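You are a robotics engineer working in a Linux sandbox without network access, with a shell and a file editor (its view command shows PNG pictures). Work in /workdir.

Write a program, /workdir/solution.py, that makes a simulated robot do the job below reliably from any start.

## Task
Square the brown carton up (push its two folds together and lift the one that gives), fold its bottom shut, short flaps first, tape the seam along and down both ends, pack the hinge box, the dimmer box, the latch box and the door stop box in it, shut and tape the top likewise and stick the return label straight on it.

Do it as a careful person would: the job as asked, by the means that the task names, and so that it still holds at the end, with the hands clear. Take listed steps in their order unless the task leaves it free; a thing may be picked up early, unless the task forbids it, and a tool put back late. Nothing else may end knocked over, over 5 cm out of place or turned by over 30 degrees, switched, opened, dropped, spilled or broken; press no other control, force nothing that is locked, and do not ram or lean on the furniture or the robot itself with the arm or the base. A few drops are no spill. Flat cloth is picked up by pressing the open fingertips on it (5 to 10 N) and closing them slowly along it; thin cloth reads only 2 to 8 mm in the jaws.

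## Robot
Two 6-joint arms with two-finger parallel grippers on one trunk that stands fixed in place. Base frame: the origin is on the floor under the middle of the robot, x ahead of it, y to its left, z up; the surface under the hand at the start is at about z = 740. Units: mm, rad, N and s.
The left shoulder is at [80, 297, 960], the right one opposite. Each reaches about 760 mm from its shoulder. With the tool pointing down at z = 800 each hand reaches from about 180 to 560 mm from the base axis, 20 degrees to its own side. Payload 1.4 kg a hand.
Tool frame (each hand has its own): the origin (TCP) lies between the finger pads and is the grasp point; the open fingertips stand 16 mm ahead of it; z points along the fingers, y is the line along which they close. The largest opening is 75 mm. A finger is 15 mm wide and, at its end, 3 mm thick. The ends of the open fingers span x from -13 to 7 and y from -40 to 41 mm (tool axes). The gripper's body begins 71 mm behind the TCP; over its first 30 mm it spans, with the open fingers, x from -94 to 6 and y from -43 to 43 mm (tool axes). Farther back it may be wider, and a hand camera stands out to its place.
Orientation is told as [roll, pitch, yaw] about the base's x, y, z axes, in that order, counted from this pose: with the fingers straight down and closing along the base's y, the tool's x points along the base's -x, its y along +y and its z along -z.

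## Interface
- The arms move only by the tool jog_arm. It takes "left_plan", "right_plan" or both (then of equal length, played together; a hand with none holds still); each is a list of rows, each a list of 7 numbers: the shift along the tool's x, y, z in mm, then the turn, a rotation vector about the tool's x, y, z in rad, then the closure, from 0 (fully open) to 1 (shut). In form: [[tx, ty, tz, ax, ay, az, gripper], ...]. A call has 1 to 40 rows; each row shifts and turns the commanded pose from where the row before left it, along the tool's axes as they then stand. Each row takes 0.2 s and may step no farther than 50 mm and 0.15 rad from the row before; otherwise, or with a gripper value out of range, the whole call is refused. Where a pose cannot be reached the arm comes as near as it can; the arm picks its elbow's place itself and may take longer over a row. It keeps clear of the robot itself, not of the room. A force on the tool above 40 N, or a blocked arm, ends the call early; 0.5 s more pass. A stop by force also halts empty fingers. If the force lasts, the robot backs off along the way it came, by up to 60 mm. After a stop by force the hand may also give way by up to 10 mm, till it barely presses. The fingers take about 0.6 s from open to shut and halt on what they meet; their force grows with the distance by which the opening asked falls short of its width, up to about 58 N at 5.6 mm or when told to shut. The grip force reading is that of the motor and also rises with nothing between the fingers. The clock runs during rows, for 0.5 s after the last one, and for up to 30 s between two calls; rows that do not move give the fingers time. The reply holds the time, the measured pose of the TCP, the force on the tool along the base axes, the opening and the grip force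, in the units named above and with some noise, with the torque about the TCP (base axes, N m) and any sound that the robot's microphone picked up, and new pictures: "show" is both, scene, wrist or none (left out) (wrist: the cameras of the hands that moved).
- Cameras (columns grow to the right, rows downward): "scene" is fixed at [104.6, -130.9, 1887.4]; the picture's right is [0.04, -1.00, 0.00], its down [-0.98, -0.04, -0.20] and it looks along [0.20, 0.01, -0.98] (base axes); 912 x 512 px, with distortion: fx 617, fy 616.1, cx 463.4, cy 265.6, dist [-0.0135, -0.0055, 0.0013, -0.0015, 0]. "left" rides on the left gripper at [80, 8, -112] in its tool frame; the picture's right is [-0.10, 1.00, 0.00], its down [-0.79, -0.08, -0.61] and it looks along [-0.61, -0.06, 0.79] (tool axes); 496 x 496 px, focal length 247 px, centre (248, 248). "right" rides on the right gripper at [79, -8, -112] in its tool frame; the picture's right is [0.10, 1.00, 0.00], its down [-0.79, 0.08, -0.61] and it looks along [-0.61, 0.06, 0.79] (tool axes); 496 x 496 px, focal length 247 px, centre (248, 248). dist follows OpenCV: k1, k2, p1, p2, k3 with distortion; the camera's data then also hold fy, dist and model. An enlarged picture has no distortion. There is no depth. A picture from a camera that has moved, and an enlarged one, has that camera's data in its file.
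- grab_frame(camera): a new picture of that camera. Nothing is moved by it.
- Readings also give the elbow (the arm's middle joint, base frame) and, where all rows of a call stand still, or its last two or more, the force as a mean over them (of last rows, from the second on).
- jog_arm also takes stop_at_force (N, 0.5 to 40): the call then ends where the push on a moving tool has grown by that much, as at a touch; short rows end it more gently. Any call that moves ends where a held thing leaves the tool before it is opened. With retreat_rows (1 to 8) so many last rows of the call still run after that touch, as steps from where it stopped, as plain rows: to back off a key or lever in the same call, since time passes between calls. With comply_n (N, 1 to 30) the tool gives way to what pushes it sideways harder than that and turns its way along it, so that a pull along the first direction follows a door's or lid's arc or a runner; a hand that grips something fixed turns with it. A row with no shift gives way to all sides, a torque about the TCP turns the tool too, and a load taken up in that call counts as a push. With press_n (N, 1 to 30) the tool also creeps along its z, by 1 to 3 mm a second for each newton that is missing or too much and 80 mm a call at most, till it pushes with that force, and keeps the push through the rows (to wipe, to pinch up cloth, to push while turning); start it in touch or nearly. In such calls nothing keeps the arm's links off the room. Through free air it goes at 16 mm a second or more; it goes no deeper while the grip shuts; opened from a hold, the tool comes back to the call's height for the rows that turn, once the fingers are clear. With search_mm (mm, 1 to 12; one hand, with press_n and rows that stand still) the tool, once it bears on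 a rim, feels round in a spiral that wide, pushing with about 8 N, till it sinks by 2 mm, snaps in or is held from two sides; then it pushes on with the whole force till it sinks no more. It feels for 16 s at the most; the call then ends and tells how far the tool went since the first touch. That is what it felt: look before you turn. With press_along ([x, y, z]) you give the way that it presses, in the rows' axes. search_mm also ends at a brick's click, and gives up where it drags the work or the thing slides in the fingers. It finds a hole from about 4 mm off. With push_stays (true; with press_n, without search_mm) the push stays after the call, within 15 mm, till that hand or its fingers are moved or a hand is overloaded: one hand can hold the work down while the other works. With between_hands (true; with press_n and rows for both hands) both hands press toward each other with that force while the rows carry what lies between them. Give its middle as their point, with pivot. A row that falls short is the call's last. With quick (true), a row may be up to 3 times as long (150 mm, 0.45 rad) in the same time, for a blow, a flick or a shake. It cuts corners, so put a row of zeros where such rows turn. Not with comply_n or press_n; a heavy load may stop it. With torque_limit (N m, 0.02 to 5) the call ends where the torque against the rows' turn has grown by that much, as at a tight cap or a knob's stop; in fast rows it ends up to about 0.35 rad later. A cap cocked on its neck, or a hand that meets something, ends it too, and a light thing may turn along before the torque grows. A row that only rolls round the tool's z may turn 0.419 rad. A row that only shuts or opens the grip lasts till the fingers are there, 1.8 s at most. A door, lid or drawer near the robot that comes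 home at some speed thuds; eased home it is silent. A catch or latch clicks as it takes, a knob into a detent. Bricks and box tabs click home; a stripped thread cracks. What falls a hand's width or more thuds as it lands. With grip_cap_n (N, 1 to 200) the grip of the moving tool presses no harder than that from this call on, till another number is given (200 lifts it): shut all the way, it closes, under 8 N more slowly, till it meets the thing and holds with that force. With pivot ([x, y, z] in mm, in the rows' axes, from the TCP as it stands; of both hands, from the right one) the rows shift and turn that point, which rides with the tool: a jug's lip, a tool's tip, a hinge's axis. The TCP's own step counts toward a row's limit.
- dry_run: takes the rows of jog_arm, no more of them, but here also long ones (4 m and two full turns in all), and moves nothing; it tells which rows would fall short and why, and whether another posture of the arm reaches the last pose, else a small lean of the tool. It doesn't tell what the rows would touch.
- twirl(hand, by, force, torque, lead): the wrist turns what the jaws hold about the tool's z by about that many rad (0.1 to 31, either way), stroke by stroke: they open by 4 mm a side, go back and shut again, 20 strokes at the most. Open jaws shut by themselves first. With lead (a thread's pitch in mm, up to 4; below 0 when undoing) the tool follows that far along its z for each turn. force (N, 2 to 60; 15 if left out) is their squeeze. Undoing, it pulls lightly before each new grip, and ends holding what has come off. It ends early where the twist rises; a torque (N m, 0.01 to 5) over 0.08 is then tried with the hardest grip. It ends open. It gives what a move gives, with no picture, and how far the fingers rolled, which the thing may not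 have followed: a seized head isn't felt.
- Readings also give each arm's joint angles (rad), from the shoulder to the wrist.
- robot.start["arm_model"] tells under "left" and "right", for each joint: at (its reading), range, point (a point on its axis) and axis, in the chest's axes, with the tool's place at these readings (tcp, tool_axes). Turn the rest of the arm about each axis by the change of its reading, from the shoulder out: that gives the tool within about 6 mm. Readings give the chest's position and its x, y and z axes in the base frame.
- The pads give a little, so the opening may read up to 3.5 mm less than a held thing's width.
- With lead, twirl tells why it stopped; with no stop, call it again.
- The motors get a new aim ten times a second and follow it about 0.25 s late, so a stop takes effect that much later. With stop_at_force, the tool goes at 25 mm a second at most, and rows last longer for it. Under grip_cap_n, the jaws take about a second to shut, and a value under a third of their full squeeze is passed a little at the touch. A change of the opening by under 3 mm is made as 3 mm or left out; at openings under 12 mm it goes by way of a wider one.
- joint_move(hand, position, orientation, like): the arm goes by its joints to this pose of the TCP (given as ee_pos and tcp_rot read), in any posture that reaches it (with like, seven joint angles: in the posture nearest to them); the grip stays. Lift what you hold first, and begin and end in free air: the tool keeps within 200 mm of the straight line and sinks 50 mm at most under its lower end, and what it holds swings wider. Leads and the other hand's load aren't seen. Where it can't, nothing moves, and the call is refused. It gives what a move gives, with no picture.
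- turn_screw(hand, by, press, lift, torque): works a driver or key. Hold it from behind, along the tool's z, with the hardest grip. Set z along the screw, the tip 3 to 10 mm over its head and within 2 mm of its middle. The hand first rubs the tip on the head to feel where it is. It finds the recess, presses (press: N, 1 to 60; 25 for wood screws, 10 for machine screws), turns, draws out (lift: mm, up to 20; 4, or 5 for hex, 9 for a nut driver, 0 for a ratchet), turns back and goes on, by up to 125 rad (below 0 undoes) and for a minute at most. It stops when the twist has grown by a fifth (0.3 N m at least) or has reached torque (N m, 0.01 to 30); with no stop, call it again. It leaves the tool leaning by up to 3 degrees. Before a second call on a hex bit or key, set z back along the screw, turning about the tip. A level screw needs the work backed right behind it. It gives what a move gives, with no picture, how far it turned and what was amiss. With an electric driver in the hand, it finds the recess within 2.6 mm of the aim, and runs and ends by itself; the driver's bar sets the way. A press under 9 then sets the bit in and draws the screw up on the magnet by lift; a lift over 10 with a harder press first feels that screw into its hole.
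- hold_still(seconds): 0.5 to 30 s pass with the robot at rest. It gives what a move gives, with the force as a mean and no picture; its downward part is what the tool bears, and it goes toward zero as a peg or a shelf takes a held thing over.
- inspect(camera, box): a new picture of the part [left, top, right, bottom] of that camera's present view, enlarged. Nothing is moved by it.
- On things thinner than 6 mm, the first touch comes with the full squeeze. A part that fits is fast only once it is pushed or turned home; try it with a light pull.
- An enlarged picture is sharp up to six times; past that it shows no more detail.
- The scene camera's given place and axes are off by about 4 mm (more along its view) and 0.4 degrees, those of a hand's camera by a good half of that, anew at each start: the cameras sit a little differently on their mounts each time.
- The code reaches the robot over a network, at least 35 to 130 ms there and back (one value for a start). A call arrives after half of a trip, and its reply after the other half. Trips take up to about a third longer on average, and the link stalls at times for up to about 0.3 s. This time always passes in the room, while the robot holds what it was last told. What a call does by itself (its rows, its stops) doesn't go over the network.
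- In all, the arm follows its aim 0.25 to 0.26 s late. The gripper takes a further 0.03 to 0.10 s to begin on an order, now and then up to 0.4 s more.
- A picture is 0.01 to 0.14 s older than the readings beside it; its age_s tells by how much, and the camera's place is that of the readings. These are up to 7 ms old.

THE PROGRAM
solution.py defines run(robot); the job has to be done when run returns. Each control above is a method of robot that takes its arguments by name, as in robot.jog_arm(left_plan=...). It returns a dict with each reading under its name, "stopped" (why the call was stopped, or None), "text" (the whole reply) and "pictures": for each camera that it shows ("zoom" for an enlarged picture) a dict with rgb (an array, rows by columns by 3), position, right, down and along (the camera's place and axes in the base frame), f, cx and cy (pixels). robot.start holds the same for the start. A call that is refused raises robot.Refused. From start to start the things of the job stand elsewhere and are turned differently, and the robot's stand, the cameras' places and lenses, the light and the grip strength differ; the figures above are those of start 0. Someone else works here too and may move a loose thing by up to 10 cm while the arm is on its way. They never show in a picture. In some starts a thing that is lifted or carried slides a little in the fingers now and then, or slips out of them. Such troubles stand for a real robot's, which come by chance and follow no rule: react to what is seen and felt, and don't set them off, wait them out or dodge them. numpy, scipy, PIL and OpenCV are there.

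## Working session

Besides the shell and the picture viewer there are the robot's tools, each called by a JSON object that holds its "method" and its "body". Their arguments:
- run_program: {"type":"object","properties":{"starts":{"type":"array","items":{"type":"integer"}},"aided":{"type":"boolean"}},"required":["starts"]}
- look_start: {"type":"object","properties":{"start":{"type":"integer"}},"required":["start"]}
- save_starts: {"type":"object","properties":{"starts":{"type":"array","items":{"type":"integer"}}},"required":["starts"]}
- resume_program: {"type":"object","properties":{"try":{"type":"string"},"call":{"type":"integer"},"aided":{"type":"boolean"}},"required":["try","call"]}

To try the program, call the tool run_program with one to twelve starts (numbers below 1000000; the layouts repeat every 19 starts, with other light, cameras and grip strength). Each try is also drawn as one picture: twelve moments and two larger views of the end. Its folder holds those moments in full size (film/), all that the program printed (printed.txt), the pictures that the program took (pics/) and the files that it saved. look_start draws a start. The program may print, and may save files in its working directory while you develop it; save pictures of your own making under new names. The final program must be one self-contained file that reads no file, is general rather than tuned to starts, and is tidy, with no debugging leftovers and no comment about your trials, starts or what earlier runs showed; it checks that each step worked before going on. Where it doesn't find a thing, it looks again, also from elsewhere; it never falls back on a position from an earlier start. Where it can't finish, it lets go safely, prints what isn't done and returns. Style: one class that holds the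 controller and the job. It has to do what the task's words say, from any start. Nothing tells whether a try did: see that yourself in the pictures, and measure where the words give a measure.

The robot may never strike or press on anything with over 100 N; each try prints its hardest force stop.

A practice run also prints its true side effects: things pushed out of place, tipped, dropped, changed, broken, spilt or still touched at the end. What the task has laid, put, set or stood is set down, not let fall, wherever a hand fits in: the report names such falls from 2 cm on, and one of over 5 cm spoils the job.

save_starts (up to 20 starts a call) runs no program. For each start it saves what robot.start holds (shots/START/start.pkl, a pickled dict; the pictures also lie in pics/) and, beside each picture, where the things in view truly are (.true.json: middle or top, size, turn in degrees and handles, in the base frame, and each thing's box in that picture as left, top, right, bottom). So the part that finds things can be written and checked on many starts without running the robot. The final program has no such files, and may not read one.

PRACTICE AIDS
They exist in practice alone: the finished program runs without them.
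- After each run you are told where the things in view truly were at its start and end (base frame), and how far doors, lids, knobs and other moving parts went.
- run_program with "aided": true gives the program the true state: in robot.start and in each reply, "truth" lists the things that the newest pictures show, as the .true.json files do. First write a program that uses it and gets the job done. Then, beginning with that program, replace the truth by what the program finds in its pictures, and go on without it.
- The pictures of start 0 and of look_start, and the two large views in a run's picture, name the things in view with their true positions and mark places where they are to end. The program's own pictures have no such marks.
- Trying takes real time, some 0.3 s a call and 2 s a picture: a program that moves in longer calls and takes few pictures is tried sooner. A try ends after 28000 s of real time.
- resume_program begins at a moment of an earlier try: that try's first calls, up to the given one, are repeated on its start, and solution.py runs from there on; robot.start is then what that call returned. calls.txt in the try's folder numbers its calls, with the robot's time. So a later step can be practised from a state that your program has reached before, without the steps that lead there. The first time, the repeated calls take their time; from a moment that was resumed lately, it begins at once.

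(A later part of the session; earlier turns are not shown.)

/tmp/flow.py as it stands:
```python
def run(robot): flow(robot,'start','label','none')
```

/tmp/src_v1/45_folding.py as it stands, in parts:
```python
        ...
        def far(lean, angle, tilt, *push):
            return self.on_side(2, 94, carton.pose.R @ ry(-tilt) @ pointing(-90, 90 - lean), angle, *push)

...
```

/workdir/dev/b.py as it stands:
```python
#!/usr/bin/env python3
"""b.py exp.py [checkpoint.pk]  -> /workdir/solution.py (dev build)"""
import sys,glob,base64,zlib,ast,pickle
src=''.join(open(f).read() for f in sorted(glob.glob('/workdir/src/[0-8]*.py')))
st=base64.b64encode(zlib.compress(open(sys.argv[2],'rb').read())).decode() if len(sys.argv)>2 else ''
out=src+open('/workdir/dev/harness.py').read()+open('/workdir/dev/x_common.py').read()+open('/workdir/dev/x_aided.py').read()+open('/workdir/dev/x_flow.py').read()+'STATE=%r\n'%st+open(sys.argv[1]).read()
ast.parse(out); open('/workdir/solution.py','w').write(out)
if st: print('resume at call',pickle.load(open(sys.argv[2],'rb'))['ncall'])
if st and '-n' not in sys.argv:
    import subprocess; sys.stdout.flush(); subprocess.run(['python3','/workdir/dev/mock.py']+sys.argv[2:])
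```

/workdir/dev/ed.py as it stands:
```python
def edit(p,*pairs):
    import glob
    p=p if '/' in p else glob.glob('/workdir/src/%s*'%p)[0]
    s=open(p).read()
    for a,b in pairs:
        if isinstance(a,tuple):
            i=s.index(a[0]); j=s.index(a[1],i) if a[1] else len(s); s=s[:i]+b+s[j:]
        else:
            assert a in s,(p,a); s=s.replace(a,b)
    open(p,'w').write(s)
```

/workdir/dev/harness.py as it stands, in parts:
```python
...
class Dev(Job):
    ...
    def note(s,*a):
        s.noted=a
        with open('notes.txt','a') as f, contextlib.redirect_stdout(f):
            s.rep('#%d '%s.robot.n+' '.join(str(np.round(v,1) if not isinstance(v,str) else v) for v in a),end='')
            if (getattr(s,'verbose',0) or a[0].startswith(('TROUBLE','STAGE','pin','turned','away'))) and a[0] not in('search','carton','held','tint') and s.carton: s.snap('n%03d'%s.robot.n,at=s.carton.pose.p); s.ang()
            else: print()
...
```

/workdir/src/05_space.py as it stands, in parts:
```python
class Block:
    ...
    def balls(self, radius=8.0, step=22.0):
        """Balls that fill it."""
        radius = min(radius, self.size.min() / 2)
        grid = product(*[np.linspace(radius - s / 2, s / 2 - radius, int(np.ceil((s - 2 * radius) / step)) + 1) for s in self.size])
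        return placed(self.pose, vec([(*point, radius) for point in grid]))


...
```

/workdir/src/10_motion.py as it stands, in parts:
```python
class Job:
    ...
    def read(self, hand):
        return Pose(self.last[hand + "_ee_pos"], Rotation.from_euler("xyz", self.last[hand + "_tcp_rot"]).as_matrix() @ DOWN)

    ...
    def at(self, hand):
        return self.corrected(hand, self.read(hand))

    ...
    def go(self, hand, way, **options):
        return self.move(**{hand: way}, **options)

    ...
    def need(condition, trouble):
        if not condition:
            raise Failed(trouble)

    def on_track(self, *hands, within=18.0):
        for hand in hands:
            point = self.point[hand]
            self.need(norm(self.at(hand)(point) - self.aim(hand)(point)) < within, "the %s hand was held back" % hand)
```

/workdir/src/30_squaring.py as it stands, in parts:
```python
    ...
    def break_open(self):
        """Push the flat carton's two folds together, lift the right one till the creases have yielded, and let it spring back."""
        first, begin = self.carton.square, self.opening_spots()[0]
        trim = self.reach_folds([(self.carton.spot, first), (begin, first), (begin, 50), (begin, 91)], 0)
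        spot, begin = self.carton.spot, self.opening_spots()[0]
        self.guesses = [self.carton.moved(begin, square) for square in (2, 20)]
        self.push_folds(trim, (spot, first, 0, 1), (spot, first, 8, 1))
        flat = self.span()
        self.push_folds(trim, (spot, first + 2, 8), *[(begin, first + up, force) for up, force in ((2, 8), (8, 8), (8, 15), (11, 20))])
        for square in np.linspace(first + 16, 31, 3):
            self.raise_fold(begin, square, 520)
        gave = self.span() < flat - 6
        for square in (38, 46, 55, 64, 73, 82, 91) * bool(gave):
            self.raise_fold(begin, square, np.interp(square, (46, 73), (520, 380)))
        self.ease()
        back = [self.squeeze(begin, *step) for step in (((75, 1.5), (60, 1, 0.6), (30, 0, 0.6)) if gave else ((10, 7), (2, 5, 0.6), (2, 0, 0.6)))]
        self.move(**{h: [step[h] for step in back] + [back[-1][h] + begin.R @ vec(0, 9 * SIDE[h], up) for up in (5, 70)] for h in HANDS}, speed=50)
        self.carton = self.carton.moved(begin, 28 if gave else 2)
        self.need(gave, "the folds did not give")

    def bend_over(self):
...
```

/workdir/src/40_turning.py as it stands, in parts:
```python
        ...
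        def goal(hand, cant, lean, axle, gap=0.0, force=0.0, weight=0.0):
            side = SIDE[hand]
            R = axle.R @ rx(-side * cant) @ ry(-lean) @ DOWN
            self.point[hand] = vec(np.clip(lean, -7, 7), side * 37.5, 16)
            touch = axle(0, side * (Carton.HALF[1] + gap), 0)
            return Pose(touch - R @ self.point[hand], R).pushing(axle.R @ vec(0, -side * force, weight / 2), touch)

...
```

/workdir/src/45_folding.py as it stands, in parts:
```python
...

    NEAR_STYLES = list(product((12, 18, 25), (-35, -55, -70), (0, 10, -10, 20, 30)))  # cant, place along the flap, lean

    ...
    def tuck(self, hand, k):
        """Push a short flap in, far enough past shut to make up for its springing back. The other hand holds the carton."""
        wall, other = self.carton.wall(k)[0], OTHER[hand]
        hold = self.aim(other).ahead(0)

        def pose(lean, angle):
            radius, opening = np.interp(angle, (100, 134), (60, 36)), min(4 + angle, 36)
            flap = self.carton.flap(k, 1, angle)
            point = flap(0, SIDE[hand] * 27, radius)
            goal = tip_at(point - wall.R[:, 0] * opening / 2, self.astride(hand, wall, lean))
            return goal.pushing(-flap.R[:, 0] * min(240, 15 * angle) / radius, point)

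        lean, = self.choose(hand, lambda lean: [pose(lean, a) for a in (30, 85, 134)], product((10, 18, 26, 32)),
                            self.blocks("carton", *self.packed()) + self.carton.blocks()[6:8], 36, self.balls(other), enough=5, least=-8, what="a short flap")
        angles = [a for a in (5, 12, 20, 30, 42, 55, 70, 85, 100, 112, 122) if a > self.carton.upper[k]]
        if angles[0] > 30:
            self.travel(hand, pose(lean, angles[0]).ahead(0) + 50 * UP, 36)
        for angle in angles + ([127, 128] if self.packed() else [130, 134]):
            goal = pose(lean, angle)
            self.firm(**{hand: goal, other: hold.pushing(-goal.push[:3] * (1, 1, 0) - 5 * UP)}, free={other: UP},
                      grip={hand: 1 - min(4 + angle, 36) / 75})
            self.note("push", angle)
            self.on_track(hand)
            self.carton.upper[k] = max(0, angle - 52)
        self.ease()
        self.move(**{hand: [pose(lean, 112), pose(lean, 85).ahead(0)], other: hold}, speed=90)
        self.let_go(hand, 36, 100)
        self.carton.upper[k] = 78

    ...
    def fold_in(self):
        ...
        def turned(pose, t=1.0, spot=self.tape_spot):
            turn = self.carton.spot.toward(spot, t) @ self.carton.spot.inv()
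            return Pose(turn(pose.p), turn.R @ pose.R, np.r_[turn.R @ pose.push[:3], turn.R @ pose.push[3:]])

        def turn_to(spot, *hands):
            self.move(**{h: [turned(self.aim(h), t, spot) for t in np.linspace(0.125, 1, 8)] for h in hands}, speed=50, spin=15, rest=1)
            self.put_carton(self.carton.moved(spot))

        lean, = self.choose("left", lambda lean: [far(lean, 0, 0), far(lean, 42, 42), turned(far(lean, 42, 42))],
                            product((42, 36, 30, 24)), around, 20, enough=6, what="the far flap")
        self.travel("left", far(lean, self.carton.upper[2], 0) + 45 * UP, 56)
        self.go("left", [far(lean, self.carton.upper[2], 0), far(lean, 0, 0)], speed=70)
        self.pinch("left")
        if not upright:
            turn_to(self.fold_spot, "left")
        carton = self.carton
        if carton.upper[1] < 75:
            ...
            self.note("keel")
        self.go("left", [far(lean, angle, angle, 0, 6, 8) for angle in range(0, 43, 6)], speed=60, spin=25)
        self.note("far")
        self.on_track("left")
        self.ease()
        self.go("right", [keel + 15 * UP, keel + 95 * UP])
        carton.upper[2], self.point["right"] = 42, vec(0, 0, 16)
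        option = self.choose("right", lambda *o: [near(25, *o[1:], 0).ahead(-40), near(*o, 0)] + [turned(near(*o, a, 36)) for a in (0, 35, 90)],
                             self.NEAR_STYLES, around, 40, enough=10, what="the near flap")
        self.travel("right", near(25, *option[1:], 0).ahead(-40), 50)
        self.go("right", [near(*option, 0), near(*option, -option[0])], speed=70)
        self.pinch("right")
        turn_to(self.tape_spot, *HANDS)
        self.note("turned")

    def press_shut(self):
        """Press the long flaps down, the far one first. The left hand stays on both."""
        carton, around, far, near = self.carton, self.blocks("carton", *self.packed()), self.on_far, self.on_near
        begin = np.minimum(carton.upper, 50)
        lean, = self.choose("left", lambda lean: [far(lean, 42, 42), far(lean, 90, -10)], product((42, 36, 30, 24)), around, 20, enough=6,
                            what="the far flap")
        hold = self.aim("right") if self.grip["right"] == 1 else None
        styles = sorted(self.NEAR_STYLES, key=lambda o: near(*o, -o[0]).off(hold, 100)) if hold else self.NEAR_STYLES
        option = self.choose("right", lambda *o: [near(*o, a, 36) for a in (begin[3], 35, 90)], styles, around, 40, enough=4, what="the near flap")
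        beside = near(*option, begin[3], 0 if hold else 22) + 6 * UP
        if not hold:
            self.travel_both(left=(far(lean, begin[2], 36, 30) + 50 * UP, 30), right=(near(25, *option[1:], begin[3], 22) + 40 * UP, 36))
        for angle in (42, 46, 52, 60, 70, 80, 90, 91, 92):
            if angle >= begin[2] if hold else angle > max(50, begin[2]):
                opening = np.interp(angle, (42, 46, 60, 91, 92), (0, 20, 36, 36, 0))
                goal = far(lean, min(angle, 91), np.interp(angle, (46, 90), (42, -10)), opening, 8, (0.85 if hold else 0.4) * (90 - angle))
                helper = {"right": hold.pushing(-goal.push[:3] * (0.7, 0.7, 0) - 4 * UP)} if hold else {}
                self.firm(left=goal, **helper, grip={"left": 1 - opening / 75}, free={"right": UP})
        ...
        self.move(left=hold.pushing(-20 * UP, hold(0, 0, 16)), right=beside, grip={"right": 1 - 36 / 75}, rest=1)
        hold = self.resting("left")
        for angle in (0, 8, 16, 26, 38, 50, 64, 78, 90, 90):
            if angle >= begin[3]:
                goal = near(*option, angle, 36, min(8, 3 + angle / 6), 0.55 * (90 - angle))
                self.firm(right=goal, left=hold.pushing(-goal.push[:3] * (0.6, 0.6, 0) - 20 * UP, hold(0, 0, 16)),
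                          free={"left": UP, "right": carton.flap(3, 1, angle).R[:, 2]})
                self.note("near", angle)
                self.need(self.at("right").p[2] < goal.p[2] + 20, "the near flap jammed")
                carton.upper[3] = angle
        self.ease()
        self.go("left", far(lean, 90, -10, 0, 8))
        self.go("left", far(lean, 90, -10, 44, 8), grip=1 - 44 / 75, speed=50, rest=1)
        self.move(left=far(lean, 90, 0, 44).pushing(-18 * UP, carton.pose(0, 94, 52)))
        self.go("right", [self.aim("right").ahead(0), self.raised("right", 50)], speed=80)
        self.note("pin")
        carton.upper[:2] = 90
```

```bash
cd /workdir && python3 - <<'E'
exec(open('/workdir/dev/ed.py').read())
edit('45', ('''NEAR_STYLES = list(product((12, 18, 25), (-35, -55, -70), (0, 10, -10, 20, 30)))  # cant, place along the flap, lean''',
'''NEAR_STYLES = [(cant, y, lean) for y, lean in ((-5, 20), (-20, 15), (-35, 10), (-62, 0), (-35, 20), (-70, 10)) for cant in (18, 25, 32)]'''),
('[far(lean, 0, 0), far(lean, 42, 42), turned','[far(lean, -10, -10), far(lean, 42, 42), turned'),
('''        carton = self.carton
        if carton.upper[1] < 75:''','''        carton = self.carton
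        self.go("left", far(lean, -10, -10), speed=60)  # leant out, so that the short flap doesn't rub on it
        if carton.upper[1] < 75:'''),
('''self.NEAR_STYLES, around, 40, enough=10, what="the near flap")''','''self.NEAR_STYLES, around, 40, self.balls("left", turned(far(lean, 90, -10, 36)), 36), enough=7, least=-6,
                             what="the near flap")'''),
('''styles, around, 40, enough=4, what="the near flap")''','''styles, around, 40,
                             self.balls("left", far(lean, 90, -10, 36), 36), enough=2, least=-8, what="the near flap")'''),
('''                self.need(self.at("right").p[2] < goal.p[2] + 20, "the near flap jammed")''','''                self.on_track("right", within=22)'''),
('''            self.note("push", angle)
            self.on_track(hand)''','''            self.note("push", angle)
            self.on_track(hand, within=24)'''))
E
cat dev/m2.sh; dev/m2.sh | grep -E '!!|rror|near flap|far flap' | sort | sed -E 's/ \([0-9.]+s\)//' | uniq -c
```

```text
#!/bin/bash
# mock on two cores
cd /workdir; L=(${@:-0 1 2 3 4 5 6 7 8 9 10 11 12 13 14 15 16 17})
printf '%s\n' ${L[@]} | OMP_NUM_THREADS=1 OPENBLAS_NUM_THREADS=1 xargs -P2 -I{} sh -c 'python3 dev/mockall.py {} > /tmp/mock_{}.txt 2>&1'
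for l in ${L[@]}; do cat /tmp/mock_$l.txt; done | sed -E "s/ +/ /g; s/ 740\. ?//g; s/\.[0-9]?//g; s/ box//g; s/'//g; s/shift //g" | cut -c1-330
      1  !! room right -2 call 249
```

```bash
cd /workdir && grep -h "near flap\|far flap" /tmp/mock/*/*.txt | sed -E 's/ \([0-9.]+s\)//' | sort | uniq -c; head -c 600 /tmp/mock_3.txt; cat dev/f.sh; cat dev/clean.py
```

```text
     72 # left the far flap [42] 6
     16 # right the near flap [18, -5, 20] 2
     16 # right the near flap [18, -5, 20] 7
     11 # right the near flap [25, -5, 20] 2
     11 # right the near flap [25, -5, 20] 7
      8 # right the near flap [32, -5, 20] 2
      8 # right the near flap [32, -5, 20] 7
      1 # right the near flap [32, -62, 0] 2
      1 # right the near flap [32, -62, 0] 7
== 3 850 s, cpu 12 ['spots (425,5,22) (455,-20,57) (405,85,18)', 'rest [ 360. -300.  740.] 50.0 15.0', 'label 20 32 [-50  50   0] [15.   5.5 15. ]']
#!/bin/bash
# f.sh run from to [verbose steps] [-n]
echo "def run(robot): flow(robot,'$2','$3','${4:-all}')" > /tmp/flow.py
if [ $2 = start ]; then python3 /workdir/dev/b.py /tmp/flow.py; else
python3 /workdir/dev/b.py /tmp/flow.py /workdir/runs/$1*/ck_$2.pk $5 | grep -v '^# '; fi
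import glob,re,ast
src=''.join(open(f).read() for f in sorted(glob.glob('/workdir/src/*.py')))
src=re.sub(r'(?m)^ *self\.note\(.*\)\n','',src); src=re.sub(r'\n{4,}','\n\n\n',src); ast.parse(src); assert 'note(' not in src
open('/workdir/solution.py','w').write(src); print(src.count('\n'),'lines')
```

```bash
cd /workdir && python3 dev/clean.py
```

```text
2100 lines
```

{"method": "run_program", "body": {"starts": [30]}}

```text
start 30: the program ran to its end; ended at 1098 s after 791 calls; force stops 0; side effects: none; picture: runs/079_start30/film.png
truly, at the start (base frame, mm): brown carton middle [355.0, 154.0, 742.0], turned -82.0 degrees; hinge box middle [268.0, 425.0, 754.0], turned -90.0 degrees; brown carton inside top [311.0, 148.0, 828.0], turned -82.0 degrees; dimmer box middle [368.0, 435.0, 759.0], turned 92.0 degrees; latch box middle [503.0, 336.0, 756.0], turned -148.0 degrees; door stop box middle [623.0, 446.0, 757.0], turned 55.0 degrees; return label middle [434.0, -428.0, 815.0], turned -110.0 degrees; brown carton back bottom flap middle [287.0, -27.0, 752.0], turned to 0.0 degrees (shut 90.0, open 0.0); brown carton front bottom flap middle [262.0, 141.0, 742.0], turned to 0.0 degrees (shut 90.0, open 0.0); brown carton left bottom flap middle [261.0, 176.0, 749.0], turned to 0.0 degrees (shut 90.0, open 0.0); brown carton back wall middle [380.0, -14.0, 752.0], turned to 178.0 degrees (shut 90.0, open 0.0); brown carton left wall middle [350.0, 189.0, 749.0], turned to 2.0 degrees (shut 90.0, open 0.0); brown carton back top flap middle [472.0, 0.0, 752.0], turned to 0.0 degrees (shut 90.0, open 0.0); brown carton front top flap middle [448.0, 168.0, 742.0], turned to 0.0 degrees (shut 90.0, open 0.0); brown carton left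 top flap middle [439.0, 202.0, 749.0], turned to 0.0 degrees (shut 90.0, open 0.0); red tape gun middle [453.0, -259.0, 769.0], turned 9.0 degrees
truly, at the end (base frame, mm): brown carton middle [442.0, 49.0, 792.0], turned 4.0 degrees; return label middle [453.0, -78.0, 846.0], turned -85.0 degrees; brown carton back top flap middle [457.0, -81.0, 843.0], turned to 90.2 degrees (shut 90.0, open 0.0); red tape gun middle [459.0, -258.0, 769.0], turned 9.0 degrees; brown carton left top flap middle [372.0, -41.0, 839.0], turned to 90.0 degrees (shut 90.0, open 0.0); brown carton back wall middle [460.0, -124.0, 792.0], turned to 92.3 degrees (shut 90.0, open 0.0); brown carton front top flap middle [445.0, 6.0, 843.0], turned to 90.2 degrees (shut 90.0, open 0.0); brown carton left wall middle [329.0, -45.0, 792.0], turned to 87.7 degrees (shut 90.0, open 0.0); label feeder middle [459.0, -437.0, 777.0], turned -110.0 degrees; brown carton right top flap middle [529.0, -34.0, 839.0], turned to 90.0 degrees (shut 90.0, open 0.0); brown carton back bottom flap middle [457.0, -81.0, 742.0], turned to 90.0 degrees (shut 90.0, open 0.0); brown carton left bottom flap middle [372.0, -41.0, 745.0], turned to 89.7 degrees (shut 90.0, open 0.0); brown carton right wall middle [572.0, -29.0, 792.0], turned to 87.7 degrees (shut 90.0, open 0.0)
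truly, parts that move: brown carton back bottom flap turns from 90 (shut) to 0 (open) degrees: 0 at the start, -17 to 90.3 on the way, 90 at the end; brown carton front bottom flap turns from 90 (shut) to 0 (open) degrees: 0 at the start, -31.8 to 90.3 on the way, 90 at the end; brown carton left bottom flap turns from 90 (shut) to 0 (open) degrees: 0 at the start, 0 to 141.9 on the way, 89.7 at the end; brown carton back wall turns from 90 (shut) to 0 (open) degrees: 178 at the start, 45 to 178 on the way, 92.3 at the end; brown carton left wall turns from 90 (shut) to 0 (open) degrees: 2 at the start, 2 to 135 on the way, 87.7 at the end; brown carton back top flap turns from 90 (shut) to 0 (open) degrees: 0 at the start, -17 to 90.3 on the way, 90.2 at the end; brown carton front top flap turns from 90 (shut) to 0 (open) degrees: 0 at the start, -15.3 to 90.3 on the way, 90.2 at the end; brown carton left top flap turns from 90 (shut) to 0 (open) degrees: 0 at the start, -0.6 to 131 on the way, 90 at the end
The carton is packed, taped and labelled.
```

View /workdir/runs/079_start30/film.png

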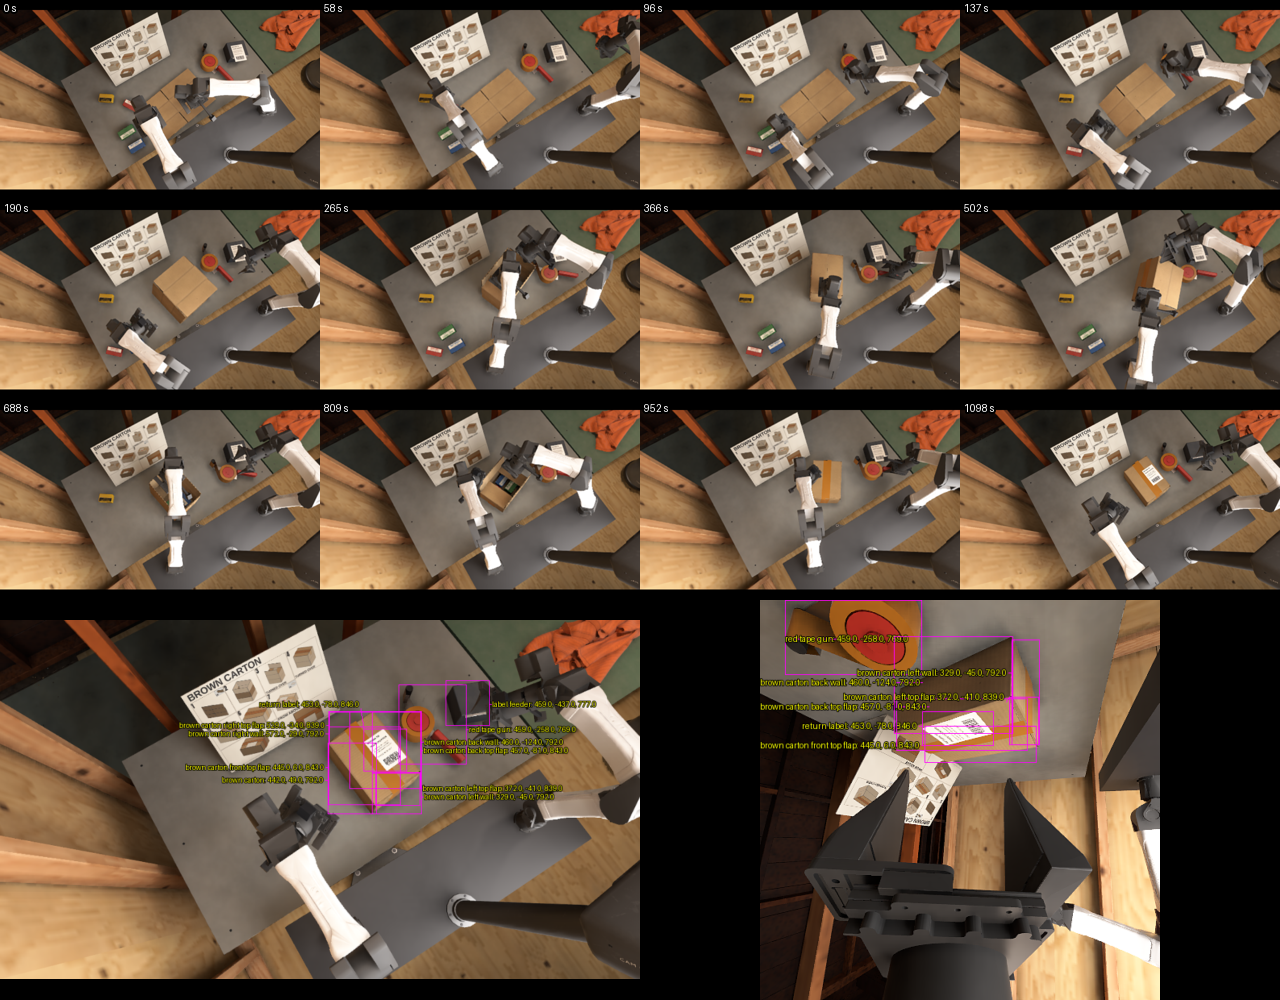

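```bash
cd /workdir && cp solution.py dev/banked_079.py && dev/f.sh 0 start label none
```

```text
(no output)
```

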